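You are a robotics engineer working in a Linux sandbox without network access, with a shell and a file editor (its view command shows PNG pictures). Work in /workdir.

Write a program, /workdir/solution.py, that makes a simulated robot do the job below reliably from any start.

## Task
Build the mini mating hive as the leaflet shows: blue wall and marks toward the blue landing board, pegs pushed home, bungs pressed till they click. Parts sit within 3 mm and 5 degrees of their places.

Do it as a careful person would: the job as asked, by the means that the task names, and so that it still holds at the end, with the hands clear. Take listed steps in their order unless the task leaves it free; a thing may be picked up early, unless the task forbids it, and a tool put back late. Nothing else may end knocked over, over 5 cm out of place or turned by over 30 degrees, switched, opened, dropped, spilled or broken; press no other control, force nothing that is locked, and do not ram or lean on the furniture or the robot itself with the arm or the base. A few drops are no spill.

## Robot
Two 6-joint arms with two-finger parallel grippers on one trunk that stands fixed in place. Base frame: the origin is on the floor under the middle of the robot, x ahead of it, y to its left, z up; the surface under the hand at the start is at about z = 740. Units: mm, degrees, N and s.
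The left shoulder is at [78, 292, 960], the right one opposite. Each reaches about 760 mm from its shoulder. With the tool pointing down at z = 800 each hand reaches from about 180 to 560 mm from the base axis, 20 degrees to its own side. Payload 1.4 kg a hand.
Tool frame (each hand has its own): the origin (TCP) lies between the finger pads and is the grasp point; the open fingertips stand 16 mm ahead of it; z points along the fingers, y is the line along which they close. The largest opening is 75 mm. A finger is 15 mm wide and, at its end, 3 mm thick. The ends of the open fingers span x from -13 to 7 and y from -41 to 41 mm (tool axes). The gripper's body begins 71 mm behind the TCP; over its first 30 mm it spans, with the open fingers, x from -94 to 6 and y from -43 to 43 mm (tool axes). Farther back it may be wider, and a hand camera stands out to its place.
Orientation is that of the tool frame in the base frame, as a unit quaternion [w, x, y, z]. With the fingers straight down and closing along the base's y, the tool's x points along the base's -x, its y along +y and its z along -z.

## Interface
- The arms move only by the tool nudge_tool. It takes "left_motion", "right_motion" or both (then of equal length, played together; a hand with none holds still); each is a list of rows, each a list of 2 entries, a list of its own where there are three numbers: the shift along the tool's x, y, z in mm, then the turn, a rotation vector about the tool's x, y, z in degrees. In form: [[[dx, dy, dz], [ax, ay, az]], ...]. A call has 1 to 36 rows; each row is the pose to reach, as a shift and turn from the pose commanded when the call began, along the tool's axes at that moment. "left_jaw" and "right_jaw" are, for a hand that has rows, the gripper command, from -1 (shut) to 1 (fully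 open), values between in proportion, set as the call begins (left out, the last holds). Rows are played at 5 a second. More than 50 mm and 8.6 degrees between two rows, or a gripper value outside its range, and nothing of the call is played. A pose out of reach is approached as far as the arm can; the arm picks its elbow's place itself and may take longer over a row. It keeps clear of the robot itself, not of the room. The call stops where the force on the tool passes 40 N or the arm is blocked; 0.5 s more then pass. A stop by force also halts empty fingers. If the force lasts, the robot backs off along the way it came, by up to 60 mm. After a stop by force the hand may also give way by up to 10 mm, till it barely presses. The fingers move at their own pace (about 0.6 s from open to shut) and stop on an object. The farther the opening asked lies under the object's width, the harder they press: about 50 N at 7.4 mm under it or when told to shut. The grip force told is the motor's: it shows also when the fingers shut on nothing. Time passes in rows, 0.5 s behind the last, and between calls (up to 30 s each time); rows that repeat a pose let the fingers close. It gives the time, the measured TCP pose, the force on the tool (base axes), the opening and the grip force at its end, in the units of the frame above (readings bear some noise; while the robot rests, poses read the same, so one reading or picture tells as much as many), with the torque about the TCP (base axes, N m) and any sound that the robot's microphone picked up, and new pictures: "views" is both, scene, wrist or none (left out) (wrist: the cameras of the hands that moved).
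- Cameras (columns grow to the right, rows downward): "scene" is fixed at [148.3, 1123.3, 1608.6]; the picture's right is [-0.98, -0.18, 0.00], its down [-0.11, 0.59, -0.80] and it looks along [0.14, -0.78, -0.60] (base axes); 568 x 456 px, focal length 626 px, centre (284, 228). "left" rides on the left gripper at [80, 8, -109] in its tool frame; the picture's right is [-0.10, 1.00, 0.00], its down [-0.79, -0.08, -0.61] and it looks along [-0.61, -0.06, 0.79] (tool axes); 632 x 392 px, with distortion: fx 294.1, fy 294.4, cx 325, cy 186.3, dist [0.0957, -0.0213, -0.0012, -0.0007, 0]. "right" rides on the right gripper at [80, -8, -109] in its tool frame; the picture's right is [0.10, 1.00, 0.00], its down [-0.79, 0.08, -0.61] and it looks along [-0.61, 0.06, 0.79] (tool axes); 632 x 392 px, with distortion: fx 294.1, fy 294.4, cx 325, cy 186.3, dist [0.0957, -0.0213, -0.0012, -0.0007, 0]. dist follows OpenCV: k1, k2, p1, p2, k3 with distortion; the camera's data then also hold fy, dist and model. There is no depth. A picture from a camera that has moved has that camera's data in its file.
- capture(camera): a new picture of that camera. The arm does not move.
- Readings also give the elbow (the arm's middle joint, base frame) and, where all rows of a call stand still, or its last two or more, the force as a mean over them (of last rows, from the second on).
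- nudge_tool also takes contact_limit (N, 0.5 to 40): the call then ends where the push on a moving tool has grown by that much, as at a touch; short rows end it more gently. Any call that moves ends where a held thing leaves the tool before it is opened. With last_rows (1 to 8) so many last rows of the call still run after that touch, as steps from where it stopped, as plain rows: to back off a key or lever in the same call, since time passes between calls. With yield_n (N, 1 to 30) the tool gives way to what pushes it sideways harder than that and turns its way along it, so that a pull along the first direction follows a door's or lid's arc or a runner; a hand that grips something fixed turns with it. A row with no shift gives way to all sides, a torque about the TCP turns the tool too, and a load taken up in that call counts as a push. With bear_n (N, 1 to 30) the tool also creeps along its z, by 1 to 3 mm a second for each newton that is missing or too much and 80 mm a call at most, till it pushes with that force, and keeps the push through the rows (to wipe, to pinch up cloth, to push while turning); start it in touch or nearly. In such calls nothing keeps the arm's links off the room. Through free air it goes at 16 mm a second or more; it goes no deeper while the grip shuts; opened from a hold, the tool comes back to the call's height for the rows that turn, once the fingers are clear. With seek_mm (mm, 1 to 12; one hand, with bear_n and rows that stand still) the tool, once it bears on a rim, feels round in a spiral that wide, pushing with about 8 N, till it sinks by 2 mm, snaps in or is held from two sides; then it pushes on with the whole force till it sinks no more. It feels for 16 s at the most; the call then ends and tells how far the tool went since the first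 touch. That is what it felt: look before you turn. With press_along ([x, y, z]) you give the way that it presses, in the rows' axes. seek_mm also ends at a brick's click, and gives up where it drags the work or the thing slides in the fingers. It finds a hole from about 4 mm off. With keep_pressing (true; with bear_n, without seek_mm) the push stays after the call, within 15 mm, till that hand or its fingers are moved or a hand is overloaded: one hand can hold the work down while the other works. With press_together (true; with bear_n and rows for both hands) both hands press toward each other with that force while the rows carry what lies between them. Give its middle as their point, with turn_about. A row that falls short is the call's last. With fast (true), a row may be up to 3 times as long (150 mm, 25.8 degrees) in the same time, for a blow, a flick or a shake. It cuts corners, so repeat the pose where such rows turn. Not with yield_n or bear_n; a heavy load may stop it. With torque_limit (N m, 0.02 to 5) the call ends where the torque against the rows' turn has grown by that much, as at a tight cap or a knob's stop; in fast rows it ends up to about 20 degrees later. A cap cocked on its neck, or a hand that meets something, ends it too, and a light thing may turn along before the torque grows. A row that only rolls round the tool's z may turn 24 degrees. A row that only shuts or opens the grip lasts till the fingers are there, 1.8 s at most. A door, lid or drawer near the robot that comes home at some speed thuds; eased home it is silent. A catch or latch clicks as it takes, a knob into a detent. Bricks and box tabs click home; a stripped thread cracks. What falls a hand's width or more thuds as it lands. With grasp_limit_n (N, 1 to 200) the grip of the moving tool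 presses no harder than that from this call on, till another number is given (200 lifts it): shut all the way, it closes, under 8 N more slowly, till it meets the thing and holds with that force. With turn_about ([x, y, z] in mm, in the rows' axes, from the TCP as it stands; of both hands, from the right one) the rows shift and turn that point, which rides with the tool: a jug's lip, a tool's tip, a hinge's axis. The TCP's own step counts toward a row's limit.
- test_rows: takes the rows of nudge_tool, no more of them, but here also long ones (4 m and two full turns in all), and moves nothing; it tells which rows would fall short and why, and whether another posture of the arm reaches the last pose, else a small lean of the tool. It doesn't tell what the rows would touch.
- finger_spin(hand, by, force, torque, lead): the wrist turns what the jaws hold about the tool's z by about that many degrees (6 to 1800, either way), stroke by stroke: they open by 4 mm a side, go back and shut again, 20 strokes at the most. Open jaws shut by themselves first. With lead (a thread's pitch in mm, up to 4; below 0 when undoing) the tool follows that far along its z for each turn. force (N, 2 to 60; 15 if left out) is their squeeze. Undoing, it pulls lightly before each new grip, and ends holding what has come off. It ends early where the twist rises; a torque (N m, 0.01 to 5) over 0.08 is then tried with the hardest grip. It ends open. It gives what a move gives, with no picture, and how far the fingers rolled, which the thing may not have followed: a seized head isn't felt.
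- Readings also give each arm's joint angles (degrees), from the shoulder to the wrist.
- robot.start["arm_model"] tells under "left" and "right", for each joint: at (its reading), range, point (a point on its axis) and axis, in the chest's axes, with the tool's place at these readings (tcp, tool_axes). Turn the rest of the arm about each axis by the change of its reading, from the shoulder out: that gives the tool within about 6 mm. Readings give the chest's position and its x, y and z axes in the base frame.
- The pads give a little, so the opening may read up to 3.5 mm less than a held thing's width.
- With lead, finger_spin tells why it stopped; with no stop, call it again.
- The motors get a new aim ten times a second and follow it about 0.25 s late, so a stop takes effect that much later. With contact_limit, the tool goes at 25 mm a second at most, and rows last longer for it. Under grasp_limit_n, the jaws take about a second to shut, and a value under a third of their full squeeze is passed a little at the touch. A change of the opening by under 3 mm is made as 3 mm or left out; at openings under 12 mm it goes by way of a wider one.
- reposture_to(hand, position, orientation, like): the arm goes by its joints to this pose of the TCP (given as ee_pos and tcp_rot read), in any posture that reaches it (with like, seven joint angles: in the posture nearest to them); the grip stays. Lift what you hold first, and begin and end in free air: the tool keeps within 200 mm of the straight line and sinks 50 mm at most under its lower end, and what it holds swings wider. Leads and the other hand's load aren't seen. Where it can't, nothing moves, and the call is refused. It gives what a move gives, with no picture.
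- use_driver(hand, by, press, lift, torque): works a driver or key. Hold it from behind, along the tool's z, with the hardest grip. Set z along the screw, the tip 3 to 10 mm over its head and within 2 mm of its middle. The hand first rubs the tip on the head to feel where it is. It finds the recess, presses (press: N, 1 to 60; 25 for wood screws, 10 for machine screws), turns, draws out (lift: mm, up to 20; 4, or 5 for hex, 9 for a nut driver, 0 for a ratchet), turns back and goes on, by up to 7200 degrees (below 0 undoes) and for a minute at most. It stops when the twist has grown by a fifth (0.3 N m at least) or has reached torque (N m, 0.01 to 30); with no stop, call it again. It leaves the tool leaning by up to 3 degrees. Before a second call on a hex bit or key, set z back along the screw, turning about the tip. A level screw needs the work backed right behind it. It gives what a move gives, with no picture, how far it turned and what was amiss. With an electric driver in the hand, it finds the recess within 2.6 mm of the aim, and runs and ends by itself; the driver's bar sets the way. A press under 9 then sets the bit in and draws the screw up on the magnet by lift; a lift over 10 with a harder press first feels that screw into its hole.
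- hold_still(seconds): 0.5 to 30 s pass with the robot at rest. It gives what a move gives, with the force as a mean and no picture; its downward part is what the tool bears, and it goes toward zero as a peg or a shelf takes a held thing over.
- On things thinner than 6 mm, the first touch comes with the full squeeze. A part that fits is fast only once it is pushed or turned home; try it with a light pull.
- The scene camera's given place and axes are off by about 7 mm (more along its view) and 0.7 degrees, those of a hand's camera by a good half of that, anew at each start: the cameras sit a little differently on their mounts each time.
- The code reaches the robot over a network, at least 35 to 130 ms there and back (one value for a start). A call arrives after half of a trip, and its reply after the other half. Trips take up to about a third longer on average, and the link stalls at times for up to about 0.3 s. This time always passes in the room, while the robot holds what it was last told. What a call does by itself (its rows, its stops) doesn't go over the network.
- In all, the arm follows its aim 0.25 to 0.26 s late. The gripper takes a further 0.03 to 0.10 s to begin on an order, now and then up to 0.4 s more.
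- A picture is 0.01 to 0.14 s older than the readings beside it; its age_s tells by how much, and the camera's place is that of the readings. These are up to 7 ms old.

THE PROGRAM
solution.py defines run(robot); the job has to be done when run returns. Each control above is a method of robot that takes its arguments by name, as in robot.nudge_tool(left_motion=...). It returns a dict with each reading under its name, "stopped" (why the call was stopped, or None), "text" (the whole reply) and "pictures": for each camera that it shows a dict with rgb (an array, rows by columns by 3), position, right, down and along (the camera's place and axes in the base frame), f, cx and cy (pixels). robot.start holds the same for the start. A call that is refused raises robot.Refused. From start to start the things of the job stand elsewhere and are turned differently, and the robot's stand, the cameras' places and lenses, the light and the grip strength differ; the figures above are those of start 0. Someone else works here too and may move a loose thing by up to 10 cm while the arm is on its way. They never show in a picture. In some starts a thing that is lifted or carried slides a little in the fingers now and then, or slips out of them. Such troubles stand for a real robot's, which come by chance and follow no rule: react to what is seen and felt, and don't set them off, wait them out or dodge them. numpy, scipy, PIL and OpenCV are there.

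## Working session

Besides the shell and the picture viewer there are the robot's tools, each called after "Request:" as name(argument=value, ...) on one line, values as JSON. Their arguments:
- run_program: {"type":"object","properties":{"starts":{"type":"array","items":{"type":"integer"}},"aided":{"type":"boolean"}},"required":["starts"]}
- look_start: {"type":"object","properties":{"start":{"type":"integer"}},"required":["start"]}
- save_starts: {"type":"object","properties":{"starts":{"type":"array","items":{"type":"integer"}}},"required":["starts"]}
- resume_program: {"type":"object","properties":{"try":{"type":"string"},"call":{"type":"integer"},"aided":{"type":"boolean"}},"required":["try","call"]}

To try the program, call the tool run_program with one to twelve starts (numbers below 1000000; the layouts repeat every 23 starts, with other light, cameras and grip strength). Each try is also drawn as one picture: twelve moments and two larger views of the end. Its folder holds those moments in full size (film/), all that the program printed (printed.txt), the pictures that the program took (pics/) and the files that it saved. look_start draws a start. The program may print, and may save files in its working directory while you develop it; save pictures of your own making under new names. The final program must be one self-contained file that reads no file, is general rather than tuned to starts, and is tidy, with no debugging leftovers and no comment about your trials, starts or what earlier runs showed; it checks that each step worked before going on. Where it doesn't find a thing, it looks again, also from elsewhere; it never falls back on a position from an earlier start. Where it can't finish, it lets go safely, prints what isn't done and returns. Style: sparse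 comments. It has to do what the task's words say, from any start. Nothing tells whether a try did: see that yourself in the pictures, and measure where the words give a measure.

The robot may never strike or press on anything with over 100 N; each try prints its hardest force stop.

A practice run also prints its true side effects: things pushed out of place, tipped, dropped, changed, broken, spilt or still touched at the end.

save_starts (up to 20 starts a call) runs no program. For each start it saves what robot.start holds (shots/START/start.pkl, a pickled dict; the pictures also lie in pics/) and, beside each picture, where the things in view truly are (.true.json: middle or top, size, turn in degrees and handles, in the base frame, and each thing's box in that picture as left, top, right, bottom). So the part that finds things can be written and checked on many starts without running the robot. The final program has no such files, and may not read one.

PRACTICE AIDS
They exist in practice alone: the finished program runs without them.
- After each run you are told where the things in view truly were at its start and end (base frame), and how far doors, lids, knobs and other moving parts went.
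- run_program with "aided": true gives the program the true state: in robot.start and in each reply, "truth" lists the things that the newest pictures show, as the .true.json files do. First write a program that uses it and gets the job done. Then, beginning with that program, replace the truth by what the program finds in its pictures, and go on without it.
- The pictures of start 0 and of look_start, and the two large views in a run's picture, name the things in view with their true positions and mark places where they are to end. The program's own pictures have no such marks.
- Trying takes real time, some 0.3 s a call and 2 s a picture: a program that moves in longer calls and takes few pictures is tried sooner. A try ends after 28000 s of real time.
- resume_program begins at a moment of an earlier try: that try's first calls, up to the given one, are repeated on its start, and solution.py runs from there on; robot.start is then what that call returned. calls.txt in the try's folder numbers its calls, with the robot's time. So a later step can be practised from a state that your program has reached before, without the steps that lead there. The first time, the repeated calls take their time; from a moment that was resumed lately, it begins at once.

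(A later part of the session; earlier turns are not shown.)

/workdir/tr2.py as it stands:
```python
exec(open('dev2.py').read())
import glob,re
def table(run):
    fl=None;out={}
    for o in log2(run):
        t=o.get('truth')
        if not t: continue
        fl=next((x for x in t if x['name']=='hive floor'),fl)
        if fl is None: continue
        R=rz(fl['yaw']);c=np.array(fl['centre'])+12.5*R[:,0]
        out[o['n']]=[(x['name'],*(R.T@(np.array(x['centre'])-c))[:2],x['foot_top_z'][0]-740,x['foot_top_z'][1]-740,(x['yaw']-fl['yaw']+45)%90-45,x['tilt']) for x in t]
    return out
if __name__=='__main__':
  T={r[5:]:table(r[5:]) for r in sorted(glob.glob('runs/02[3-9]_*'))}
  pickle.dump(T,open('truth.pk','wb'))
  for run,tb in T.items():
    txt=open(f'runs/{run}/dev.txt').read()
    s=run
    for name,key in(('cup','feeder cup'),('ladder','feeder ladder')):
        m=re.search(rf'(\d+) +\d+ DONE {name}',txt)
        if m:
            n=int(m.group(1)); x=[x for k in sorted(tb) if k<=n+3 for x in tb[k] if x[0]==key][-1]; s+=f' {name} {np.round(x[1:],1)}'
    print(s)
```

Request:
run_program(starts=[15,17,19,20,22,13,14,16,4,5,7,11], aided=true)

```text
start 15: the program ran to its end; ended at 1210 s after 476 calls; force stops 0; side effects: none; picture: runs/025_start15/film.png
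truly, at the start (base frame, mm): hive floor middle [495.0, 130.0, 747.0], turned -90.0 degrees; long side wall middle [611.0, 448.0, 807.0], turned -78.0 degrees; long side wall middle [643.0, 455.0, 807.0], turned -78.0 degrees; entrance wall middle [511.0, 426.0, 811.0], turned -78.0 degrees; vent wall middle [543.0, 433.0, 811.0], turned -78.0 degrees; feeder partition middle [578.0, 441.0, 800.0], turned -78.0 degrees; floor screen middle [340.0, 241.0, 750.0], turned -76.0 degrees; feeder cup middle [611.0, -237.0, 788.0], turned 123.0 degrees; feeder ladder middle [514.0, -317.0, 789.0], turned -85.0 degrees; mini frame middle [527.0, -95.0, 788.0], turned -85.0 degrees; mini frame middle [565.0, -91.0, 788.0], turned -85.0 degrees; mini frame middle [603.0, -88.0, 788.0], turned -85.0 degrees; mini frame middle [641.0, -85.0, 788.0], turned -85.0 degrees; entrance slide middle [352.0, -52.0, 744.0], turned 99.0 degrees; vent slide middle [287.0, 182.0, 752.0], turned -133.0 degrees; inner cover middle [355.0, -260.0, 751.0], turned 90.0 degrees
truly, at the end (base frame, mm): hive floor middle [494.0, 131.0, 747.0], turned -90.0 degrees; long side wall middle [554.0, 118.0, 798.0], turned -90.0 degrees; long side wall middle [635.0, 454.0, 807.0], turned -78.0 degrees; entrance wall middle [504.0, 425.0, 811.0], turned -78.0 degrees; vent wall middle [537.0, 432.0, 811.0], turned -78.0 degrees; feeder partition middle [572.0, 440.0, 800.0], turned -78.0 degrees; floor screen middle [495.0, 143.0, 760.0], turned -90.0 degrees; feeder cup middle [611.0, -237.0, 788.0], turned 123.0 degrees; feeder ladder middle [514.0, -317.0, 789.0], turned -85.0 degrees; mini frame middle [527.0, -95.0, 788.0], turned -85.0 degrees; mini frame middle [565.0, -91.0, 788.0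], turned -85.0 degrees; mini frame middle [603.0, -88.0, 788.0], turned -85.0 degrees; mini frame middle [641.0, -85.0, 788.0], turned -85.0 degrees; entrance slide middle [352.0, -52.0, 744.0], turned 99.0 degrees; vent slide middle [475.0, -232.0, 752.0], turned 160.0 degrees; inner cover middle [355.0, -260.0, 751.0], turned 90.0 degrees
seated 2 failed ['long wall'] cpu 309

start 17: the program ran to its end; ended at 2133 s after 830 calls; force stops 0; side effects: mn shutter on the floor; picture: runs/025_start17/film.png
truly, at the start (base frame, mm): hive floor middle [495.0, 30.0, 747.0], turned -90.0 degrees; long side wall middle [590.0, 325.0, 807.0], turned -115.0 degrees; long side wall middle [620.0, 311.0, 807.0], turned -115.0 degrees; entrance wall middle [497.0, 369.0, 811.0], turned -115.0 degrees; vent wall middle [527.0, 355.0, 811.0], turned -115.0 degrees; feeder partition middle [560.0, 339.0, 800.0], turned -115.0 degrees; floor screen middle [320.0, 124.0, 750.0], turned -90.0 degrees; feeder cup middle [677.0, -270.0, 788.0], turned 144.0 degrees; feeder ladder middle [505.0, -349.0, 789.0], turned -151.0 degrees; mini frame middle [483.0, -223.0, 788.0], turned -90.0 degrees; mini frame middle [521.0, -223.0, 788.0], turned -90.0 degrees; mini frame middle [559.0, -223.0, 788.0], turned -90.0 degrees; mini frame middle [597.0, -223.0, 788.0], turned -90.0 degrees; entrance slide middle [302.0, 21.0, 798.0], turned -84.0 degrees; vent slide middle [651.0, -92.0, 744.0], turned -145.0 degrees; inner cover middle [362.0, -269.0, 751.0], turned -83.0 degrees
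truly, at the end (base frame, mm): hive floor middle [496.0, 27.0, 747.0], turned -90.0 degrees; long side wall middle [556.0, 14.0, 798.0], turned -90.0 degrees; long side wall middle [436.0, 14.0, 798.0], turned -90.0 degrees; entrance wall middle [496.0, 120.0, 816.0], turned 180.0 degrees; vent wall middle [496.0, -92.0, 817.0], turned 0.0 degrees; feeder partition middle [496.0, -40.0, 805.0], turned 180.0 degrees; feeder cup middle [495.0, -64.0, 798.0], turned -180.0 degrees; feeder ladder middle [496.0, -64.0, 803.0], turned -180.0 degrees; mini frame middle [497.0, 89.0, 816.0], turned 180.0 degrees; mini frame middle [496.0, 55.0, 816.0], turned 180.0 degrees; mini frame middle [496.0, 21.0, 816.0], turned 180.0 degrees; mini frame middle [496.0, -12.0, 817.0], turned 180.0 degrees; entrance slide middle [496.0, 130.0, 803.0], turned 180.0 degrees; vent slide middle [-464.0, -458.0, 4.0], turned 132.0 degrees; inner cover middle [362.0, -269.0, 751.0], turned -83.0 degrees; hive lid middle [361.0, 330.0, 753.0], turned -90.0 degrees
Cap()
seated 13 failed [] cpu 570

start 19: the program ran to its end; ended at 1609 s after 777 calls; force stops 0; side effects: none; picture: runs/025_start19/film.png
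truly, at the start (base frame, mm): hive floor middle [378.0, 191.0, 747.0], turned -89.0 degrees; long side wall middle [492.0, 515.0, 807.0], turned -99.0 degrees; long side wall middle [524.0, 510.0, 807.0], turned -99.0 degrees; entrance wall middle [390.0, 531.0, 811.0], turned -99.0 degrees; vent wall middle [423.0, 526.0, 811.0], turned -99.0 degrees; feeder partition middle [459.0, 520.0, 800.0], turned -99.0 degrees; floor screen middle [209.0, 297.0, 750.0], turned -103.0 degrees; feeder cup middle [680.0, -154.0, 788.0], turned 168.0 degrees; feeder ladder middle [541.0, -219.0, 789.0], turned -106.0 degrees; mini frame middle [403.0, -58.0, 788.0], turned -90.0 degrees; mini frame middle [441.0, -58.0, 788.0], turned -90.0 degrees; mini frame middle [479.0, -58.0, 788.0], turned -90.0 degrees; mini frame middle [517.0, -58.0, 788.0], turned -90.0 degrees; entrance slide middle [512.0, 289.0, 744.0], turned 21.0 degrees; vent slide middle [247.0, 168.0, 798.0], turned -90.0 degrees; inner cover middle [265.0, -146.0, 751.0], turned -102.0 degrees
truly, at the end (base frame, mm): hive floor middle [381.0, 193.0, 747.0], turned -91.0 degrees; long side wall middle [442.0, 180.0, 798.0], turned -90.0 degrees; long side wall middle [321.0, 181.0, 798.0], turned -90.0 degrees; entrance wall middle [383.0, 286.0, 816.0], turned 180.0 degrees; vent wall middle [381.0, 74.0, 817.0], turned 0.0 degrees; feeder partition middle [381.0, 126.0, 805.0], turned 179.0 degrees; vent slide middle [381.0, 64.0, 803.0], turned 0.0 degrees; inner cover middle [382.0, 180.0, 867.0], turned -90.0 degrees; hive lid middle [381.0, 180.0, 872.0], turned -90.0 degrees; locking peg middle [382.0, 283.0, 873.0], turned -90.0 degrees; locking peg middle [381.0, 78.0, 873.0], turned 91.0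 degrees; bung middle [383.0, 238.0, 879.0], turned -136.0 degrees; bung middle [412.0, 106.0, 880.0], turned -171.0 degrees; wall rack middle [459.0, 520.0, 762.0], turned -99.0 degrees
seated 20 failed [] cpu 158

start 20: the program ran to its end; ended at 1609 s after 789 calls; force stops 1, the hardest at 40 N; side effects: none; picture: runs/025_start20/film.png
truly, at the start (base frame, mm): hive floor middle [396.0, 139.0, 747.0], turned -90.0 degrees; long side wall middle [496.0, 436.0, 807.0], turned -70.0 degrees; long side wall middle [527.0, 448.0, 807.0], turned -70.0 degrees; entrance wall middle [400.0, 402.0, 811.0], turned -70.0 degrees; vent wall middle [431.0, 413.0, 811.0], turned -70.0 degrees; feeder partition middle [465.0, 425.0, 800.0], turned -70.0 degrees; floor screen middle [215.0, 250.0, 750.0], turned -85.0 degrees; feeder cup middle [671.0, -204.0, 788.0], turned -20.0 degrees; feeder ladder middle [530.0, -251.0, 789.0], turned 90.0 degrees; mini frame middle [437.0, -115.0, 788.0], turned -80.0 degrees; mini frame middle [475.0, -109.0, 788.0], turned -80.0 degrees; mini frame middle [512.0, -102.0, 788.0], turned -80.0 degrees; mini frame middle [549.0, -95.0, 788.0], turned -80.0 degrees; entrance slide middle [253.0, -29.0, 751.0], turned 154.0 degrees; vent slide middle [523.0, 56.0, 744.0], turned -1.0 degrees; inner cover middle [272.0, -212.0, 751.0], turned 95.0 degrees
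truly, at the end (base frame, mm): hive floor middle [397.0, 142.0, 747.0], turned -90.0 degrees; long side wall middle [458.0, 130.0, 798.0], turned -90.0 degrees; long side wall middle [338.0, 130.0, 798.0], turned -90.0 degrees; entrance wall middle [398.0, 235.0, 816.0], turned 180.0 degrees; vent wall middle [397.0, 24.0, 816.0], turned 0.0 degrees; feeder partition middle [398.0, 75.0, 805.0], turned 0.0 degrees; vent slide middle [398.0, 14.0, 803.0], turned 0.0 degrees; inner cover middle [398.0, 129.0, 866.0], turned -90.0 degrees; hive lid middle [397.0, 130.0, 871.0], turned -90.0 degrees; locking peg middle [397.0, 28.0, 873.0], turned 89.0 degrees; locking peg middle [398.0, 231.0, 873.0], turned -90.0 degrees; bung middle [427.0, 55.0, 880.0], turned -26.0 degrees; bung middle [398.0, 187.0, 880.0], turned -27.0 degrees; wall rack middle [465.0, 425.0, 762.0], turned -70.0 degrees
seated 20 failed [] cpu 165

start 22: the program ran to its end; ended at 2104 s after 984 calls; force stops 0; side effects: none; picture: runs/025_start22/film.png
truly, at the start (base frame, mm): hive floor middle [396.0, 37.0, 747.0], turned -88.0 degrees; long side wall middle [484.0, 333.0, 807.0], turned -88.0 degrees; long side wall middle [517.0, 334.0, 807.0], turned -88.0 degrees; entrance wall middle [381.0, 330.0, 811.0], turned -88.0 degrees; vent wall middle [414.0, 331.0, 811.0], turned -88.0 degrees; feeder partition middle [451.0, 332.0, 800.0], turned -88.0 degrees; floor screen middle [217.0, 157.0, 750.0], turned -89.0 degrees; feeder cup middle [396.0, -356.0, 788.0], turned 175.0 degrees; feeder ladder middle [622.0, -269.0, 789.0], turned -107.0 degrees; mini frame middle [399.0, -215.0, 788.0], turned -78.0 degrees; mini frame middle [437.0, -207.0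, 788.0], turned -78.0 degrees; mini frame middle [474.0, -200.0, 788.0], turned -78.0 degrees; mini frame middle [511.0, -192.0, 788.0], turned -78.0 degrees; entrance slide middle [201.0, 36.0, 776.0], turned 17.0 degrees; vent slide middle [247.0, 18.0, 798.0], turned -90.0 degrees; inner cover middle [247.0, -288.0, 751.0], turned -96.0 degrees
truly, at the end (base frame, mm): hive floor middle [397.0, 35.0, 747.0], turned -88.0 degrees; long side wall middle [338.0, 21.0, 798.0], turned -88.0 degrees; entrance wall middle [394.0, 129.0, 816.0], turned -178.0 degrees; vent wall middle [403.0, -82.0, 816.0], turned 2.0 degrees; feeder partition middle [401.0, -31.0, 805.0], turned -178.0 degrees; inner cover middle [399.0, 24.0, 867.0], turned -88.0 degrees; hive lid middle [399.0, 24.0, 872.0], turned -88.0 degrees; locking peg middle [403.0, -77.0, 873.0], turned 92.0 degrees; locking peg middle [394.0, 126.0, 873.0], turned -87.0 degrees; bung middle [397.0, 82.0, 880.0], turned 153.0 degrees; bung middle [431.0, -49.0, 885.0], turned -164.0 degrees; wall rack middle [451.0, 332.0, 762.0], turned -88.0 degrees
seated 19 failed ['bung'] cpu 278

start 13: the program ran to its end; ended at 1622 s after 747 calls; force stops 0; side effects: none; picture: runs/025_start13/film.png
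truly, at the start (base frame, mm): hive floor middle [395.0, 30.0, 747.0], turned -90.0 degrees; long side wall middle [476.0, 306.0, 807.0], turned -90.0 degrees; long side wall middle [509.0, 306.0, 807.0], turned -90.0 degrees; entrance wall middle [373.0, 307.0, 811.0], turned -90.0 degrees; vent wall middle [406.0, 306.0, 811.0], turned -90.0 degrees; feeder partition middle [443.0, 306.0, 800.0], turned -90.0 degrees; floor screen middle [203.0, 128.0, 750.0], turned -85.0 degrees; feeder cup middle [560.0, -233.0, 788.0], turned 107.0 degrees; feeder ladder middle [660.0, -304.0, 789.0], turned -177.0 degrees; mini frame middle [375.0, -221.0, 788.0], turned -91.0 degrees; mini frame middle [413.0, -222.0, 788.0], turned -91.0 degrees; mini frame middle [451.0, -222.0, 788.0], turned -91.0 degrees; mini frame middle [489.0, -223.0, 788.0], turned -91.0 degrees; entrance slide middle [190.0, 8.0, 798.0], turned -86.0 degrees; vent slide middle [236.0, 12.0, 798.0], turned -86.0 degrees; inner cover middle [232.0, -312.0, 751.0], turned -90.0 degrees
truly, at the end (base frame, mm): hive floor middle [395.0, 29.0, 747.0], turned -90.0 degrees; long side wall middle [455.0, 16.0, 798.0], turned -90.0 degrees; long side wall middle [335.0, 16.0, 798.0], turned -90.0 degrees; entrance wall middle [396.0, 122.0, 816.0], turned 180.0 degrees; vent wall middle [396.0, -89.0, 816.0], turned 0.0 degrees; feeder partition middle [395.0, -38.0, 805.0], turned 180.0 degrees; vent slide middle [395.0, -99.0, 803.0], turned 0.0 degrees; inner cover middle [396.0, 17.0, 867.0], turned -90.0 degrees; hive lid middle [395.0, 17.0, 871.0], turned -90.0 degrees; locking peg middle [396.0, -85.0, 873.0], turned 90.0 degrees; locking peg middle [396.0, 118.0, 873.0], turned -90.0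 degrees; bung middle [426.0, -57.0, 880.0], turned 40.0 degrees; bung middle [396.0, 75.0, 880.0], turned -31.0 degrees; wall rack middle [442.0, 306.0, 762.0], turned -90.0 degrees
seated 20 failed [] cpu 170

start 14: the program ran to its end; ended at 1539 s after 747 calls; force stops 0; side effects: none; picture: runs/025_start14/film.png
truly, at the start (base frame, mm): hive floor middle [392.0, 128.0, 747.0], turned -89.0 degrees; long side wall middle [478.0, 430.0, 807.0], turned -90.0 degrees; long side wall middle [511.0, 430.0, 807.0], turned -90.0 degrees; entrance wall middle [376.0, 430.0, 811.0], turned -90.0 degrees; vent wall middle [409.0, 430.0, 811.0], turned -90.0 degrees; feeder partition middle [445.0, 430.0, 800.0], turned -90.0 degrees; floor screen middle [232.0, 207.0, 750.0], turned 91.0 degrees; feeder cup middle [438.0, -244.0, 788.0], turned 179.0 degrees; feeder ladder middle [627.0, -141.0, 789.0], turned 91.0 degrees; mini frame middle [374.0, -105.0, 788.0], turned -97.0 degrees; mini frame middle [412.0, -110.0, 788.0], turned -97.0 degrees; mini frame middle [449.0, -114.0, 788.0], turned -97.0 degrees; mini frame middle [487.0, -119.0, 788.0], turned -97.0 degrees; entrance slide middle [190.0, 106.0, 798.0], turned -92.0 degrees; vent slide middle [556.0, 256.0, 744.0], turned -133.0 degrees; inner cover middle [262.0, -224.0, 751.0], turned -89.0 degrees
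truly, at the end (base frame, mm): hive floor middle [392.0, 130.0, 747.0], turned -89.0 degrees; long side wall middle [453.0, 119.0, 798.0], turned -89.0 degrees; long side wall middle [332.0, 116.0, 798.0], turned -89.0 degrees; entrance wall middle [390.0, 223.0, 816.0], turned -179.0 degrees; vent wall middle [395.0, 12.0, 816.0], turned 1.0 degrees; feeder partition middle [394.0, 63.0, 805.0], turned 1.0 degrees; entrance slide middle [390.0, 233.0, 803.0], turned -179.0 degrees; vent slide middle [395.0, 2.0, 803.0], turned 1.0 degrees; inner cover middle [393.0, 117.0, 866.0], turned -89.0 degrees; hive lid middle [392.0, 117.0, 871.0], turned -89.0 degrees; locking peg middle [390.0, 219.0, 873.0], turned -89.0 degrees; locking peg middle [395.0, 16.0, 873.0], turned 91.0 degrees; bung middle [391.0, 175.0, 880.0], turned -43.0 degrees; bung middle [424.0, 44.0, 880.0], turned 29.0 degrees; wall rack middle [445.0, 430.0, 762.0], turned -90.0 degrees
seated 20 failed [] cpu 162

start 16: the program ran to its end; ended at 1921 s after 943 calls; force stops 0; side effects: none; picture: runs/025_start16/film.png
truly, at the start (base frame, mm): hive floor middle [445.0, 131.0, 747.0], turned -90.0 degrees; long side wall middle [566.0, 433.0, 807.0], turned -93.0 degrees; long side wall middle [599.0, 431.0, 807.0], turned -93.0 degrees; entrance wall middle [463.0, 439.0, 811.0], turned -93.0 degrees; vent wall middle [496.0, 437.0, 811.0], turned -93.0 degrees; feeder partition middle [533.0, 435.0, 800.0], turned -93.0 degrees; floor screen middle [290.0, 238.0, 750.0], turned -100.0 degrees; feeder cup middle [505.0, -331.0, 788.0], turned 40.0 degrees; feeder ladder middle [722.0, -217.0, 789.0], turned -116.0 degrees; mini frame middle [458.0,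 -134.0, 788.0], turned -92.0 degrees; mini frame middle [496.0, -135.0, 788.0], turned -92.0 degrees; mini frame middle [534.0, -136.0, 788.0], turned -92.0 degrees; mini frame middle [572.0, -137.0, 788.0], turned -92.0 degrees; entrance slide middle [223.0, 134.0, 744.0], turned -1.0 degrees; vent slide middle [308.0, 199.0, 753.0], turned -39.0 degrees; inner cover middle [300.0, -178.0, 751.0], turned -82.0 degrees
truly, at the end (base frame, mm): hive floor middle [445.0, 134.0, 747.0], turned -90.0 degrees; long side wall middle [505.0, 121.0, 798.0], turned -90.0 degrees; entrance wall middle [446.0, 227.0, 816.0], turned 180.0 degrees; vent wall middle [445.0, 15.0, 816.0], turned 0.0 degrees; entrance slide middle [445.0, 237.0, 803.0], turned 180.0 degrees; inner cover middle [445.0, 121.0, 866.0], turned -90.0 degrees; hive lid middle [445.0, 121.0, 871.0], turned -90.0 degrees; locking peg middle [446.0, 20.0, 873.0], turned 90.0 degrees; bung middle [475.0, 47.0, 880.0], turned 74.0 degrees; bung middle [445.0, 179.0, 879.0], turned 89.0 degrees; wall rack middle [528.0, 431.0, 762.0], turned -93.0 degrees
seated 20 failed [] cpu 164

start 4: the program ran to its end; ended at 1492 s after 725 calls; force stops 0; side effects: none; picture: runs/025_start4/film.png
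truly, at the start (base frame, mm): hive floor middle [467.0, 32.0, 747.0], turned -91.0 degrees; long side wall middle [566.0, 351.0, 807.0], turned -97.0 degrees; long side wall middle [599.0, 347.0, 807.0], turned -97.0 degrees; entrance wall middle [465.0, 363.0, 811.0], turned -97.0 degrees; vent wall middle [497.0, 359.0, 811.0], turned -97.0 degrees; feeder partition middle [533.0, 355.0, 800.0], turned -97.0 degrees; floor screen middle [313.0, 119.0, 750.0], turned 110.0 degrees; feeder cup middle [346.0, -473.0, 788.0], turned 160.0 degrees; feeder ladder middle [433.0, -384.0, 789.0], turned 149.0 degrees; mini frame middle [422.0, -213.0, 788.0], turned -101.0 degrees; mini frame middle [459.0, -221.0, 788.0], turned -101.0 degrees; mini frame middle [497.0, -229.0, 788.0], turned -101.0 degrees; mini frame middle [534.0, -236.0, 788.0], turned -101.0 degrees; entrance slide middle [243.0, 19.0, 798.0], turned -90.0 degrees; vent slide middle [289.0, 18.0, 798.0], turned -90.0 degrees; inner cover middle [285.0, -288.0, 751.0], turned -92.0 degrees
truly, at the end (base frame, mm): hive floor middle [470.0, 35.0, 747.0], turned -91.0 degrees; long side wall middle [530.0, 21.0, 798.0], turned -91.0 degrees; long side wall middle [410.0, 24.0, 798.0], turned -91.0 degrees; entrance wall middle [473.0, 128.0, 816.0], turned 179.0 degrees; vent wall middle [467.0, -84.0, 816.0], turned -1.0 degrees; feeder partition middle [468.0, -32.0, 805.0], turned 179.0 degrees; vent slide middle [467.0, -93.0, 803.0], turned -1.0 degrees; inner cover middle [471.0, 22.0, 867.0], turned -92.0 degrees; hive lid middle [470.0, 22.0, 872.0], turned -91.0 degrees; locking peg middle [473.0, 124.0, 873.0], turned -92.0 degrees; locking peg middle [468.0, -80.0, 873.0], turned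 89.0 degrees; bung middle [472.0, 80.0, 879.0], turned 62.0 degrees; bung middle [499.0, -53.0, 879.0], turned 145.0 degrees; wall rack middle [528.0, 368.0, 762.0], turned -97.0 degrees
seated 20 failed [] cpu 166

start 5: the program ran to its end; ended at 1561 s after 732 calls; force stops 0; side effects: none; picture: runs/025_start5/film.png
truly, at the start (base frame, mm): hive floor middle [477.0, 12.0, 747.0], turned -91.0 degrees; long side wall middle [530.0, 373.0, 807.0], turned -98.0 degrees; long side wall middle [563.0, 369.0, 807.0], turned -98.0 degrees; entrance wall middle [429.0, 388.0, 811.0], turned -98.0 degrees; vent wall middle [461.0, 383.0, 811.0], turned -98.0 degrees; feeder partition middle [497.0, 378.0, 800.0], turned -98.0 degrees; floor screen middle [266.0, 140.0, 750.0], turned -2.0 degrees; feeder cup middle [619.0, -286.0, 788.0], turned 156.0 degrees; feeder ladder middle [478.0, -450.0, 789.0], turned 128.0 degrees; mini frame middle [416.0, -232.0, 788.0], turned -86.0 degrees; mini frame middle [454.0, -229.0, 788.0], turned -86.0 degrees; mini frame middle [492.0, -226.0, 788.0], turned -86.0 degrees; mini frame middle [530.0, -224.0, 788.0], turned -86.0 degrees; entrance slide middle [207.0, 21.0, 744.0], turned 167.0 degrees; vent slide middle [269.0, -170.0, 744.0], turned 43.0 degrees; inner cover middle [298.0, -361.0, 751.0], turned -95.0 degrees
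truly, at the end (base frame, mm): hive floor middle [476.0, 12.0, 747.0], turned -91.0 degrees; long side wall middle [536.0, -1.0, 798.0], turned -91.0 degrees; long side wall middle [417.0, 1.0, 798.0], turned -91.0 degrees; entrance wall middle [478.0, 106.0, 816.0], turned 179.0 degrees; vent wall middle [475.0, -106.0, 816.0], turned -1.0 degrees; feeder partition middle [476.0, -55.0, 805.0], turned 179.0 degrees; entrance slide middle [478.0, 116.0, 803.0], turned 179.0 degrees; inner cover middle [476.0, 1.0, 867.0], turned -91.0 degrees; hive lid middle [477.0, 1.0, 871.0], turned -91.0 degrees; locking peg middle [475.0, -101.0, 873.0], turned 89.0 degrees; locking peg middle [478.0, 101.0, 873.0], turned -91.0 degrees; bung middle [477.0, 59.0, 880.0], turned 130.0 degrees; bung middle [505.0, -74.0, 880.0], turned -104.0 degrees; wall rack middle [497.0, 378.0, 762.0], turned -98.0 degrees
seated 20 failed [] cpu 174

start 7: the program ran to its end; ended at 1823 s after 840 calls; force stops 0; side effects: none; picture: runs/025_start7/film.png
truly, at the start (base frame, mm): hive floor middle [509.0, 32.0, 747.0], turned -84.0 degrees; long side wall middle [595.0, 379.0, 807.0], turned -77.0 degrees; long side wall middle [627.0, 386.0, 807.0], turned -77.0 degrees; entrance wall middle [495.0, 356.0, 811.0], turned -77.0 degrees; vent wall middle [527.0, 364.0, 811.0], turned -77.0 degrees; feeder partition middle [563.0, 371.0, 800.0], turned -77.0 degrees; floor screen middle [306.0, 135.0, 750.0], turned -92.0 degrees; feeder cup middle [664.0, -321.0, 788.0], turned -54.0 degrees; feeder ladder middle [710.0, -410.0, 789.0], turned -11.0 degrees; mini frame middle [462.0, -201.0, 788.0], turned -92.0 degrees; mini frame middle [500.0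, -203.0, 788.0], turned -92.0 degrees; mini frame middle [538.0, -204.0, 788.0], turned -92.0 degrees; mini frame middle [576.0, -206.0, 788.0], turned -92.0 degrees; entrance slide middle [276.0, 29.0, 798.0], turned -90.0 degrees; vent slide middle [322.0, 30.0, 798.0], turned -90.0 degrees; inner cover middle [329.0, -252.0, 751.0], turned -90.0 degrees
truly, at the end (base frame, mm): hive floor middle [510.0, 32.0, 747.0], turned -84.0 degrees; long side wall middle [571.0, 25.0, 798.0], turned -84.0 degrees; long side wall middle [452.0, 14.0, 798.0], turned -84.0 degrees; entrance wall middle [501.0, 125.0, 817.0], turned -174.0 degrees; vent wall middle [522.0, -86.0, 817.0], turned 6.0 degrees; feeder partition middle [517.0, -35.0, 805.0], turned -174.0 degrees; entrance slide middle [500.0, 135.0, 803.0], turned -174.0 degrees; inner cover middle [513.0, 19.0, 867.0], turned -84.0 degrees; hive lid middle [512.0, 19.0, 872.0], turned -84.0 degrees; locking peg middle [502.0, 121.0, 873.0], turned -84.0 degrees; locking peg middle [522.0, -82.0, 873.0], turned 94.0 degrees; bung middle [507.0, 76.0, 880.0], turned -43.0 degrees; bung middle [551.0, -52.0, 884.0], turned -105.0 degrees
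seated 19 failed ['bung'] cpu 217

start 11: the program ran to its end; ended at 1920 s after 925 calls; force stops 0; side effects: none; picture: runs/025_start11/film.png
truly, at the start (base frame, mm): hive floor middle [445.0, 30.0, 747.0], turned -90.0 degrees; long side wall middle [572.0, 365.0, 807.0], turned -96.0 degrees; long side wall middle [605.0, 362.0, 807.0], turned -96.0 degrees; entrance wall middle [471.0, 375.0, 811.0], turned -96.0 degrees; vent wall middle [503.0, 372.0, 811.0], turned -96.0 degrees; feeder partition middle [540.0, 369.0, 800.0], turned -96.0 degrees; floor screen middle [285.0, 135.0, 750.0], turned -83.0 degrees; feeder cup middle [588.0, -434.0, 788.0], turned -44.0 degrees; feeder ladder middle [436.0, -384.0, 789.0], turned 4.0 degrees; mini frame middle [464.0, -251.0, 788.0], turned -81.0 degrees; mini frame middle [502.0, -245.0, 788.0], turned -81.0 degrees; mini frame middle [540.0, -239.0, 788.0], turned -81.0 degrees; mini frame middle [577.0, -234.0, 788.0], turned -81.0 degrees; entrance slide middle [246.0, 31.0, 798.0], turned -92.0 degrees; vent slide middle [335.0, -74.0, 752.0], turned -1.0 degrees; inner cover middle [301.0, -291.0, 751.0], turned -86.0 degrees
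truly, at the end (base frame, mm): hive floor middle [445.0, 32.0, 747.0], turned -90.0 degrees; long side wall middle [505.0, 20.0, 798.0], turned -90.0 degrees; long side wall middle [385.0, 19.0, 798.0], turned -90.0 degrees; entrance wall middle [444.0, 125.0, 817.0], turned -180.0 degrees; vent wall middle [445.0, -86.0, 816.0], turned 0.0 degrees; feeder partition middle [445.0, -35.0, 805.0], turned -180.0 degrees; vent slide middle [445.0, -96.0, 803.0], turned 0.0 degrees; inner cover middle [444.0, 20.0, 867.0], turned -90.0 degrees; hive lid middle [444.0, 20.0, 872.0], turned -90.0 degrees; locking peg middle [444.0, 124.0, 873.0], turned -83.0 degrees; locking peg middle [445.0, -82.0, 873.0], turned 92.0 degrees; bung middle [341.0, 564.0, 753.0], turned -148.0 degrees; bung middle [475.0, -53.0, 880.0], turned 47.0 degrees
seated 19 failed ['bung'] cpu 196
```

```bash
cd /workdir && python3 sm.py 025; python3 tr2.py 2>&1 | tail -14
```

```text
025_start11 1910s ASIDE bun42:L9/0,0>lay scr59:R1/0,0+ lon93:L10/14,0>pass+ lon130:L8/-14,0 !None+ blu156:L1/0,0+- gre180:L9/0,0>passx2+- par228:L1/0,0+x2 cup252:R3/0,0+x3 lad291:R2/0,0+x2 dev2.0/1.3 fra318:R3/0,0-+ fra347:R2/0,0+x2 fra374:R2/0,0+x2 fra399:R10/8,0+x2 yel429:L3/0,0+ whi450:L10/0,0>pass+ cov484:L2/0,0-x2 lid528:L1/0,0-x6 T629(lid does not go in)- p peg658:L4/0,0+ pinch19.8 peg695:R2/0,0+ pinch19.8 bun736:L2/0,0 T740(mis) find bun749:L4/0,0+ px3 T788(mis) find dev0.5/4.7 px7 !stopped T811( is now the measured one) dev0.8/4.6 px7 !stopped T825( is now the measured one) dev1.1/4.9 px7 !stopped T839( is now the measured one) dev1.5/4.9 px7 !stopped T853( is now the measured one) dev1.8/5.0 px7 !stopped T867( is now the measured one) dev2.0/5.2 px7 !stopped T881( is now the measured one) **FAIL bun883:R2/0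,0 T894(mis) find+ px3 !None p
025_start13 1611s ASIDE peg42:L29/0,0>lay T57(mis) find ASIDE peg65:L9/0,0>lay ASIDE bun81:R9/0,0>lay scr98:L8/26,0 !stopped T105( is now the measured one) find scr118:L11/0,0>lay scr135:R1/0,0- lon164:L1/0,0+ lon189:L1/0,0+ blu225:L1/0,0+- gre255:L1/0,0+x2 par281:L1/0,0+x2 cup310:R3/0,0+x3 find lad361:R2/0,0+x2 dev1.6/0.3 fra393:R2/0,0+x2 fra420:R1/0,0+x2 fra444:R1/0,0+x2 fra470:R1/0,0+x2 yel494:L4/0,0+ whi517:R3/0,0+ cov539:R2/0,0+ lid565:L1/0,0- peg595:L2/0,0+ pinch19.7 peg632:L10/0,0>lay peg648:R2/0,0+ pinch19.7 bun687:L1/0,0+ px4 !None p bun718:R1/0,0+ px3 !None p
025_start14 1530s ASIDE bun42:R10/0,0>lay ASIDE whi59:L28/-8,0>pass>lay scr91:R1/0,0+ lon126:L1/0,0+ lon157:L1/0,0+ blu185:L1/0,0+x2 gre211:L1/0,0+x2 par234:L1/0,0+x2 cup258:R2/0,0+x2- lad303:R8/14,0-+ dev1.8/0.5 fra337:L2/0,0+x2 fra363:L2/0,0+x2 fra390:R2/0,0+x2 fra415:R2/0,0+x2 yel442:L3/0,0+ whi463:R7/0,0>pass+ cov498:L2/0,0+ lid531:L1/0,0+ peg558:R11/0,0>lay peg574:L2/0,0+ pinch19.7 peg616:L9/0,0>lay peg632:L2/0,0+ pinch19.4 bun672:L2/0,0 T675(mis) find bun683:L1/0,0+ px4 !None p bun718:R2/0,0+ px3 !None p
025_start15 1210s ASIDE whi42:R22/0,0>lay scr57:L1/0,0+ lon89:L20/-20,0>pass+ p lon132:L11/-26,0 !stopped T147( is now the measured one) find T196(long wall was not found) findx2 T246(long wall was not found) find T292(long wall was not found) find T336(long wall was not found) find T382(long wall was not found) find T430(long wall was not found) find T476(long wall was not found) **FAIL
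025_start16 1911s ASIDE peg42:L10/0,0>lay ASIDE bun58:R10/0,0>lay ASIDE whi74:R13/0,0>lay find scr100:L1/0,0+ lon129:L9/14,0>passx2+ lon184:L8/-14,0+ blu217:L1/0,0+x2 gre246:L9/0,0>pass+x2 par285:L1/0,0+x2 cup312:R3/0,0-x8 T463(cup does not go in)+-+- lad518:R9/14,0+x2 fra552:R9/0,0>pass+x2 fra586:R5/0,0+x2 fra620:R3/0,0+- fra646:R5/0,0-+ px2 yel679:R10/0,0>pass+ whi709:R2/0,0+ cov729:L2/0,0-x2 lid777:L1/0,0- peg807:L2/0,0+ pinch19.6 peg849:R2/0,0+ pinch19.6 bun888:L2/0,0- px3 !None p bun914:L2/0,0+ px3 !None p
025_start17 2133s ASIDE find bun51:L29/0,0>lay ASIDE bun66:L9/0,0>lay ASIDE whi81:R35/20,0>pass T95(mis)>pass !thud T108( is now the measured one) find T155(hite slide was not found) find T195(hite slide was not found) find scr237:L1/0,0+ lon272:R11/0,0>pass+ lon305:L10/-14,0+ blu337:L1/0,0+x2 gre362:L8/0,0>pass+x2 par397:L2/0,0+x2 find cup428:R7/0,0+x3 lad479:R2/0,0+x2 fra512:R3/0,0+x2 fra539:R2/0,0+x2 fra565:R2/0,0+x2 fra590:R10/8,0+x2 yel621:L2/0,0+ T643( slide cannot be grasped) find T687(hite slide was not found) find T733(hite slide was not found) find T781(hite slide was not found) find T829(hite slide was not found) find
025_start19 1600s ASIDE peg42:L9/0,0>lay ASIDE bun59:L10/0,0>lay ASIDE bun76:R12/0,0>lay scr92:L2/0,0+ lon126:L1/0,0+ lon148:L2/0,0+ blu181:L1/0,0+x2 gre219:L10/0,0 T221(mis) find gre229:L10/0,0>pass+x2 par267:L1/0,0+x2 cup292:R10/20,0 T305(cup is slipping)>lay cup314:R4/0,0+-x2 lad357:R3/0,0+x2 fra384:L2/0,0+x2 fra410:L1/0,0+x2 fra434:L2/0,0+x2 fra464:L2/0,0+x2 yel491:L18/0,0>passx2+ whi535:R4/0,0+ cov556:L2/0,0+ px2 lid587:L0/0,0-x2 peg636:L10/8,0+ pinch19.6 peg671:L1/0,0+ pinch19.6 bun709:L3/0,0+ px3 dev0.7/4.8 px4 !None p dev2.8/4.4 bun751:L2/0,0+ px3 !None p
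025_start20 1600s ASIDE peg42:R11/0,0>lay ASIDE bun57:R10/0,0>lay ASIDE bun72:L9/0,0>lay scr87:L4/8,0+ lon122:L1/0,0+ lon158:L1/0,0+ blu193:L1/0,0+x2 gre218:L1/0,0+x2 par242:L1/0,0+x2 px2 T267(partition is stuck)+- cup291:R8/14,0+x3 lad345:R3/0,0+x2 fra374:L3/0,0+x2 fra402:L2/0,0+x2 fra427:R2/0,0+x2 fra453:R2/0,0+x2 yel494:R16/-14,0>pass+ whi531:L13/0,0>pass+ cov563:R3/0,0+ p lid586:L1/0,0- peg618:L6/-8,0+ pinch19.8 peg656:R2/0,0 T665(peg is slipping)>lay peg674:L2/0,0+ pinch19.5 bun714:R3/0,0+ px9 !stopped T755( is now the measured one) dev3.1/1.5 bun755:L1/0,0+ px3 !None p
025_start22 2099s ASIDE peg42:L10/0,0>lay ASIDE bun57:R18/-26,0>lay T83(mis) find ASIDE bun92:L9/0,0 T96(mis) find bun106:R10/0,0>lay scr124:L6/8,0+ lon159:L1/0,0+ lon189:L1/0,0+ blu215:L1/0,0+x2 gre239:L1/0,0+x2 par263:L1/0,0+x2 cup286:R2/0,0+x2-x3 lad374:R7/8,0+x2 fra399:R2/0,0+x2 fra428:R2/0,0+x2 fra456:R1/0,0+x2 fra484:R1/0,0+x2 find yel519:R23/0,0>lay T543(mis) find yel552:R18/8,0>pass+ whi593:R3/0,0+ cov617:L2/0,0- lid649:L0/0,0- dev1.7/0.2 find peg696:R9/0,0>pass+ pinch19.6 peg745:L9/0,0>lay peg762:R2/0,0+ pinch19.3 bun803:R2/0,0 T805(mis) find bun813:R2/0,0+ px3 !None p bun839:R5/0,0+ px2 dev0.5/3.3 px7 !stopped T880( is now the measured one) dev0.7/3.0 px7 !stopped T894( is now the measured one) dev2.3/4.5 px7 !stopped T908( is now the measured one) dev2.4/4.5 px7 !stopped T923( is now the measured one) dev2.3/4.3 px7 !stopped T939( is now the measured one) dev2.3/4.4 px7 !stopped T953( is now the measured one) dev2.3/4.4 px7 !stopped T968( is now the measured one) dev2.4/4.5 px7 !stopped T982( is now the measured one) **FAIL
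025_start4 1484s ASIDE bun42:R22/0,0>lay scr58:L1/0,0+ lon91:L10/14,0+ lon140:L7/-8,0 T142(mis) find lon150:L8/-8,0+ blu175:L1/0,0 T177(mis) find blu185:L1/0,0 T194(ee way for the right arm)+x2 gre217:L9/0,0>pass+x2 par254:L1/0,0+- cup284:R2/0,0+x2- lad328:R2/0,0+x2 fra355:R3/0,0+x2 fra383:R2/0,0+- fra409:R2/0,0-+ fra435:R2/0,0+x2 yel459:L2/0,0+ whi481:R2/0,0+ cov503:L2/0,0- p lid533:L1/0,0- peg564:L3/0,0+ dev1.1/6.2 pinch19.8 peg601:R2/0,0+ pinch19.5 bun644:L2/0,0+ px3 !None p bun669:R11/0,0 T680(mis) find bun688:R10/0,0>pass+ px3 !None p
025_start5 1550s ASIDE peg42:R10/0,0>lay scr57:L1/0,0+ lon88:L10/0,0>pass+ lon129:L2/0,0+ blu156:L1/0,0+x2 gre180:L9/0,0 T182(mis) find gre190:L9/0,0>pass+x2 par225:L2/0,0+x2 cup248:R7/8,0+x3 lad282:R2/0,0+x2 T310(mis) find dev2.5/0.3 lad321:R3/0,0+x2 fra345:R3/0,0+x2 fra370:R2/0,0+x2 fra394:R2/0,0+x2 fra416:R2/0,0+x2 yel441:R15/-8,0>pass T455(mis)>pass+ whi493:L12/8,0>pass+ cov526:R3/0,0- lid558:L1/0,0- px2 peg594:L2/0,0+ pinch19.8 peg637:R1/0,0+ pinch19.7 bun675:L2/0,0- px3 !None p bun704:R2/0,0+ px3 !None p
025_start7 1812s ASIDE bun42:L9/0,0>lay scr57:L1/0,0+ lon86:L14/14,0+ lon119:L10/-20,0- blu168:L1/0,0+- gre194:L5/0,0-x2 par229:L9/0,0>pass+x2 find cup285:R9/8,0+x3 find lad334:R2/0,0+x2 fra361:R3/0,0+x2 p fra389:R2/0,0+x2 p fra419:R2/0,0+x2 fra447:R4/0,0+x2 yel472:L4/0,0+ whi497:R3/0,0+ cov519:L2/0,0+ lid543:L2/0,0- p peg572:L2/0,0 !thud T584( is now the measured one) find peg627:R20/-26,0>pass+ pinch19.8 peg677:R12/0,0>lay peg692:R2/0,0+ pinch19.6 bun727:R3/0,0+ px2 !stopped T749( is now the measured one)+ px2 !stopped T769( is now the measured one)>lay bun781:L2/0,0- px3 !None p bun810:L3/0,0+ px3 dev1.6/2.2 T838(bung cannot be reached) dev1.6/2.2 T838(bung cannot be reached) dev1.6/2.2 T838(bung cannot be reached) dev1.6/2.2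 T838(bung cannot be reached) dev1.6/2.2 T838(bung cannot be reached) dev1.6/2.2 T838(bung cannot be reached) dev1.6/2.2 T838(bung cannot be reached) dev1.6/2.2 T838(bung cannot be reached) **FAIL
024_start22 cup [ 78.5  -0.2  10.  107.   -1.    0. ] ladder [ 76.6   1.9  14.  113.    0.    0. ]
024_start9 cup [ 78.5   0.2  10.  107.    0.    0. ] ladder [ 78.5   0.2  14.  113.    1.    0. ]
025_start11 cup [ 79.5  -0.   10.  107.    0.    0. ] ladder [ 79.5  -2.   14.  113.    0.    0. ]
025_start13 cup [ 78.5  -0.   10.  107.    0.    0. ] ladder [ 77.5   2.   14.  113.    0.    0. ]
025_start14 cup [ 78.5  -0.6  10.  107.    1.    0. ] ladder [ 77.5  -1.6  14.  113.    0.    0. ]
025_start15
025_start16 cup [ 77.5  -0.   10.  107.    0.    0. ] ladder [ 78.5   1.   14.  113.    0.    0. ]
025_start17 cup [ 78.5  -0.   10.  107.    1.    0. ] ladder [ 78.5  -0.   14.  113.    0.    0. ]
025_start19 cup [ 78.5  -0.   10.  107.    0.    0. ] ladder [ 79.5   1.   14.  113.    0.    0. ]
025_start20 cup [ 79.5   1.   10.  107.    0.    0. ] ladder [ 78.5   2.   14.  113.    0.    0. ]
025_start22 cup [ 77.5   1.4  10.  107.    0.    0. ] ladder [ 78.5   0.4  14.  113.    1.    0. ]
025_start4 cup [ 77.5  -1.4  10.  107.    0.    0. ] ladder [ 76.6  -2.4  14.  113.    0.    0. ]
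025_start5 cup [ 78.5   1.6  10.  107.    0.    0. ] ladder [ 77.5   0.6  14.  113.    1.    0. ]
025_start7 cup [ 79.    0.4  10.  107.    0.    0. ] ladder [ 79.2   1.4  14.  113.    0.    0. ]
```

```bash
cd /workdir && cat src/h_hand.py; cat dv.py | head -40
```

```text
# ---------------------------------------------------------------- moving a hand

STANDOFF, SHOULDER = 4.5, np.eye(6)[1]


def eased(count):
    return (1 - np.cos(np.pi * np.arange(1, count + 1) / count)) / 2


class Trouble(Exception):
    """A step did not go as planned."""


class NoWay(Trouble):
    """An arm cannot get to a pose."""


class Mislaid(Trouble):
    def __init__(self, part):
        super().__init__(f"the {part.name} is not where it was thought to be")
        self.part = part


class Hand(ArmModel):
    """A joint slides when its command leads it by its friction, and rests when the command is on it. The friction is learnt on the way."""
    STIFFNESS = np.array([80, 80, 80, 10, 10, 10]) * RAD * 1000
    EXTRA_LAG = np.array([.1, 0, 0, .45, .4, .45])
    SCATTER = np.array([.8, .8, .8, .08, .08, .08])

    def __init__(self, world, name, robot):
        super().__init__(world, name)
        self.robot, self.load, self.width, self.adrift, self.clicked = robot, None, 0., False, False
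        self.learnt, self.doubt = np.r_[np.ones(6), np.zeros(7)], np.diag(np.r_[[.13] * 6, [.06] * 6, 0] ** 2)
        world.arms.append(self)
        self.read(robot.start)

    def read(self, reply):
        super().read(reply)
        self.reply, self.posture = reply, (self.q, self.play, self.opening)

    def take_in(self, reply):
        self.clicked |= "snap" in reply["text"] or "click" in reply["text"]
        for hand in self.world.arms:
            hand.read(reply)
            if reply["stopped"] or f"{hand.name} hand out of reach" in reply["text"]:
                hand.command, hand.adrift = hand.q, True

    @property
    def empty(self):
        return self.opening < 1.1

    def carry(self, part, width=0.):
        self.load, self.width = part, width or self.width
        self.doubt[12] = self.doubt[:, 12] = 0
        self.learnt[12] = part.shape.weight if part else 0
        self.doubt[12, 12] = (self.learnt[12] / 2) ** 2

    def boxes(self, q, opening=None):
        return arm_boxes(self, q, self.opening if opening is None else opening, self.load)

    def motion(self, q, points):
        """How points of the tool frame move for one degree of each joint."""
        twists, points = joint_twists(self.side, q), apply(forward(self.side, q), np.reshape(points, (-1, 3)))
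        return twists[:3] + np.cross(twists[3:].T, points[:, None]).transpose(0, 2, 1) * RAD

    def give(self, q, point, force):
        """The lead of the commands that makes a point of the tool push with this force."""
        return force @ self.motion(q, point)[0] / RAD / self.STIFFNESS

    def lead(self, q, ways):
        """The lead that slides the joints these ways, and how it depends on what is learnt."""
        lever = self.motion(q, [-44, 0, -136])[0, 2] / RAD / 1000
        friction = [.59, .04, .45, .78, .73, .88] + abs(lever) * [0, 3.8, 1.9, 4.1, 20, 0]
        weight = self.give(q, apply(self.load.local, self.load.shape.weight_centre), UP) if self.load else np.zeros(6)
        terms = np.c_[np.diag(ways * friction), np.eye(6), weight]
        return terms @ self.learnt + lever * [0, .6, .77, .65, 11, 0], terms

    def scatter(self, q):
        """Covariance of where the sliding joints end up."""
        J = np.linalg.inv(adjoint(inv(forward(self.side, q))) @ joint_twists(self.side, q)) * self.SCATTER
        return J @ J.T + .07 ** 2 * np.eye(6)

    def nudge(self, rows, opening=None, **options):
        if opening is not None:
            options[self.name + "_jaw"] = float(np.clip(opening / 37.5 - 1, -1, 1))
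        options[self.name + "_motion"] = [[row[:3].tolist(), row[3:].tolist()] for row in rows]
        self.take_in(self.robot.nudge_tool(**options))

    def send(self, commands, opening=None):
        commands = np.clip(commands, Q_MIN - .4, Q_MAX + .4)
        if not np.isfinite(commands).all():
            raise Trouble("a pose is out of reach")
        for first in range(0, len(commands), 36):
            self.regain_track()
            batch, before = commands[first:first + 36], self.command
            self.command = batch[-1]
            try:
                self.nudge([untwist(inv(forward(self.side, before)) @ T) for T in forward(self.side, batch)], None if first else opening, fast=True)
            except self.robot.Refused as reason:
                self.command, self.adrift = before, True
                raise Trouble(f"the {self.name} arm refused a move: {reason}")
            if self.reply["stopped"]:
                raise Trouble(f"the {self.name} arm {self.reply['stopped']}")
            if self.load and self.empty:
                raise Mislaid(self.load)

    def regain_track(self):
        """Rows count from the command, which a stop changes. This sets it to the present pose."""
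        if self.adrift:
            position, orientation, angles = (list(self.reply[f"{self.name}_{key}"]) for key in ("ee_pos", "tcp_rot", "joint angles"))
            with contextlib.suppress(self.robot.Refused):
                reply = self.robot.reposture_to(hand=self.name, position=position, orientation=orientation, like=angles)
                self.command, self.adrift = self.q, False
                self.take_in(reply)

    def drive(self, path, opening=None, free=False, extra=0):
        """Goes through these postures, one a row. Joints that would hardly move are left at rest."""
        path = np.vstack([self.link, path])
        if not np.isfinite(path).all():
            raise Trouble("a pose is out of reach")
        path = np.where(np.ptp(path, axis=0) > .06, path, path[0])
        steps = np.diff(np.vstack([path[0], path, path[-1]]), axis=0)
        ways = np.sign(np.where(steps[:-1] != 0, steps[:-1], steps[1:]))
        commands = path + [self.lead(q, way)[0] for q, way in zip(path, ways)] + extra
        commands[1:-1] += self.EXTRA_LAG * (steps[1:-2] + steps[2:-1]) / 2
        self.send(np.vstack([commands, commands[-1]]), opening)
        slid = (ways[-1] != 0) & (ways[-1] * (path[-1] - path[max(len(path) - 4, 0)]) > .15)
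        if free and slid.any():
            H, miss = self.lead(path[-1], ways[-1])[1][slid], (path[-1] - self.link)[slid]
            self.doubt += np.diag(np.r_[[.008] * 12, 0] ** 2)
            precision = np.linalg.inv(H @ self.doubt @ H.T + self.scatter(path[-1])[np.ix_(slid, slid)])
            surprise = miss @ precision @ miss
            gain = self.doubt @ H.T @ precision / max(1, surprise / 10) * (surprise < 40)
            self.learnt, self.doubt = self.learnt + gain @ miss, self.doubt - gain @ H @ self.doubt
            self.adrift |= bool(surprise > 60)
            if surprise > 40: say("   surprise", round(surprise), miss.round(1), slid * 1)  #dev

    def follow(self, path, opening=None):
        rows = []
        for a, b in zip(path, path[1:]):
            shift, turn = gap(forward(self.side, a), forward(self.side, b))
            rows += [a + (b - a) * share for share in eased(int(max(shift / 40, turn / 9, abs(b - a).max() / 8)) + 3)]
        self.drive(rows, opening)

    def line(self, start, T):
        """Postures that take the tool straight from a posture to a pose."""
        begin = self.tool_at(start)
        shift, turn = gap(begin, T)
        shares = eased(int(np.sqrt(max(shift, 3 * turn))) + 1)
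        path = self.angles_for(np.array([blend(begin, T, share) for share in shares]))
        return path + np.outer(1 - shares, start - self.angles_for(begin))

    def glide(self, T, opening=None, free=True):
        self.drive(self.line(self.link, T), opening, free)

    def aim(self, points, goals, axes, slack, usual, beyond):
        """Trims the arm until the shoulder alone would lower points of the tool to their goals. Gives its step to there and beyond."""
        for tries in range(9):
            A, b = axes @ self.motion(self.link, points), (goals - apply(self.T, points)) @ axes.T
            rate, height = A[:, 2].mean(0), -b[:, 2].mean()
            rise = SHOULDER / rate[1]
            A, b = (A - (A @ rise)[..., None] * rate) / slack[:, None], (b + height * A @ rise) / slack
            say("      aim", abs(b).max(0).round(1), round(height, 1), (usual - self.link + height * rise).round(1))  #dev
            if abs(b).max() < 1 + max(tries - 4, 0) / 4 or tries == 8:
                return -(height + beyond) * rise
            change = self.best_trim(A.reshape(-1, 6) / np.sqrt(len(b)), b.ravel() / np.sqrt(len(b)), usual - self.link)
            if not STANDOFF - 1.5 < height + rate @ change < STANDOFF + 2.5:
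                change += rise * (STANDOFF - height - rate @ change)
            self.drive([self.link + .7 * change, self.link + change], free=True)

    def best_trim(self, A, b, stray):
        """The change of a few joints that best solves A @ change = b, as each joint that moves adds its scatter."""
        options, scatter = [], self.scatter(self.link)
        for chosen in map(np.array, itertools.product((False, True), repeat=6)):
            if chosen.any() and not chosen[1]:
                B = A * chosen
                change = np.linalg.solve(B.T @ B + np.eye(6) / 2, B.T @ b + stray * chosen / 2)
                cost = norm(b - B @ change) ** 2 + (np.trace(B @ scatter @ B.T) + norm(stray - change) ** 2) / 2
                options.append((cost + 9 * (abs(change[chosen]).min() < .07), change))
        return min(options, key=lambda option: option[0])[1]

    def swing(self, q, point, shift):
        """The turn of shoulder and wrist that shifts a point of the tool."""
        return np.linalg.solve(self.motion(q, point)[0][:, [1, 3, 4]], shift) @ np.eye(6)[[1, 3, 4]]

    def rises(self, q, point, way):
        """1 if swinging the wrist along this way lifts a point of the tool, -1 if it lowers it."""
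        return 1 if self.swing(q, point, way)[1] > 0 else -1

    def bear(self, point, force, shift=np.zeros(3)):
        """Pushes with a point of the tool while shoulder and wrist shift it a little."""
        q, step = self.link, self.swing(self.link, point, shift)
        ways = np.sign(step + SHOULDER * .03)
        command = q + step + self.lead(q, ways)[0] + self.give(q, point, force)
        self.send(self.command + np.outer([.25, .45, .6, .75, .9, 1, 1], command - self.command))

    def click_home(self, point):
        """Presses down with a point of the tool, harder and harder, till something clicks or the wrist can do no more."""
        for force in range(4, 33, 4):
            if not self.clicked and abs(self.give(self.link, point, force * UP)).max() < 11.5:
                self.bear(point, -force * UP)
                say("   pressed", force, self.T[2, 3].round(1), self.reply[self.name + "_wrist_force"], self.clicked)  #dev

    def set_jaw(self, opening, **options):
        self.nudge([np.zeros(6)], opening, **options)

    def relax(self):
        self.send([self.link + self.lead(self.link, np.zeros(6))[0]])
import sys,re
run,a,b=sys.argv[1],int(sys.argv[2]),int(sys.argv[3]);keep=sys.argv[4:] 
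for l in open(f'runs/{run}/dev.txt'):
    w=l.split()
    if len(w)>2 and w[0].isdigit() and a<=int(w[0])<=b:
        if w[2]=='see':
            k=[x for x in w[4:] if any(x.startswith(p) for p in keep)]
            if k:print(w[0],'see',w[3],*k)
        elif w[2]=='aim' and 'aim' not in keep or w[2]=='!!' and '!!' not in keep:pass
        else:
            s=' '.join([w[0]]+w[2:]).replace('[ ','[').replace(' ]',']')
            s=re.sub(r'-?\d\.\d+e[+-]\d+',lambda m:f'{float(m.group()):.1f}',s)
            if 'F' not in keep:s=re.sub(r' F \[[^\]]*\]','',s)
            if 'floor' not in keep:s=re.sub(r' floor \[.*','',s)
            print(s[:170])
```

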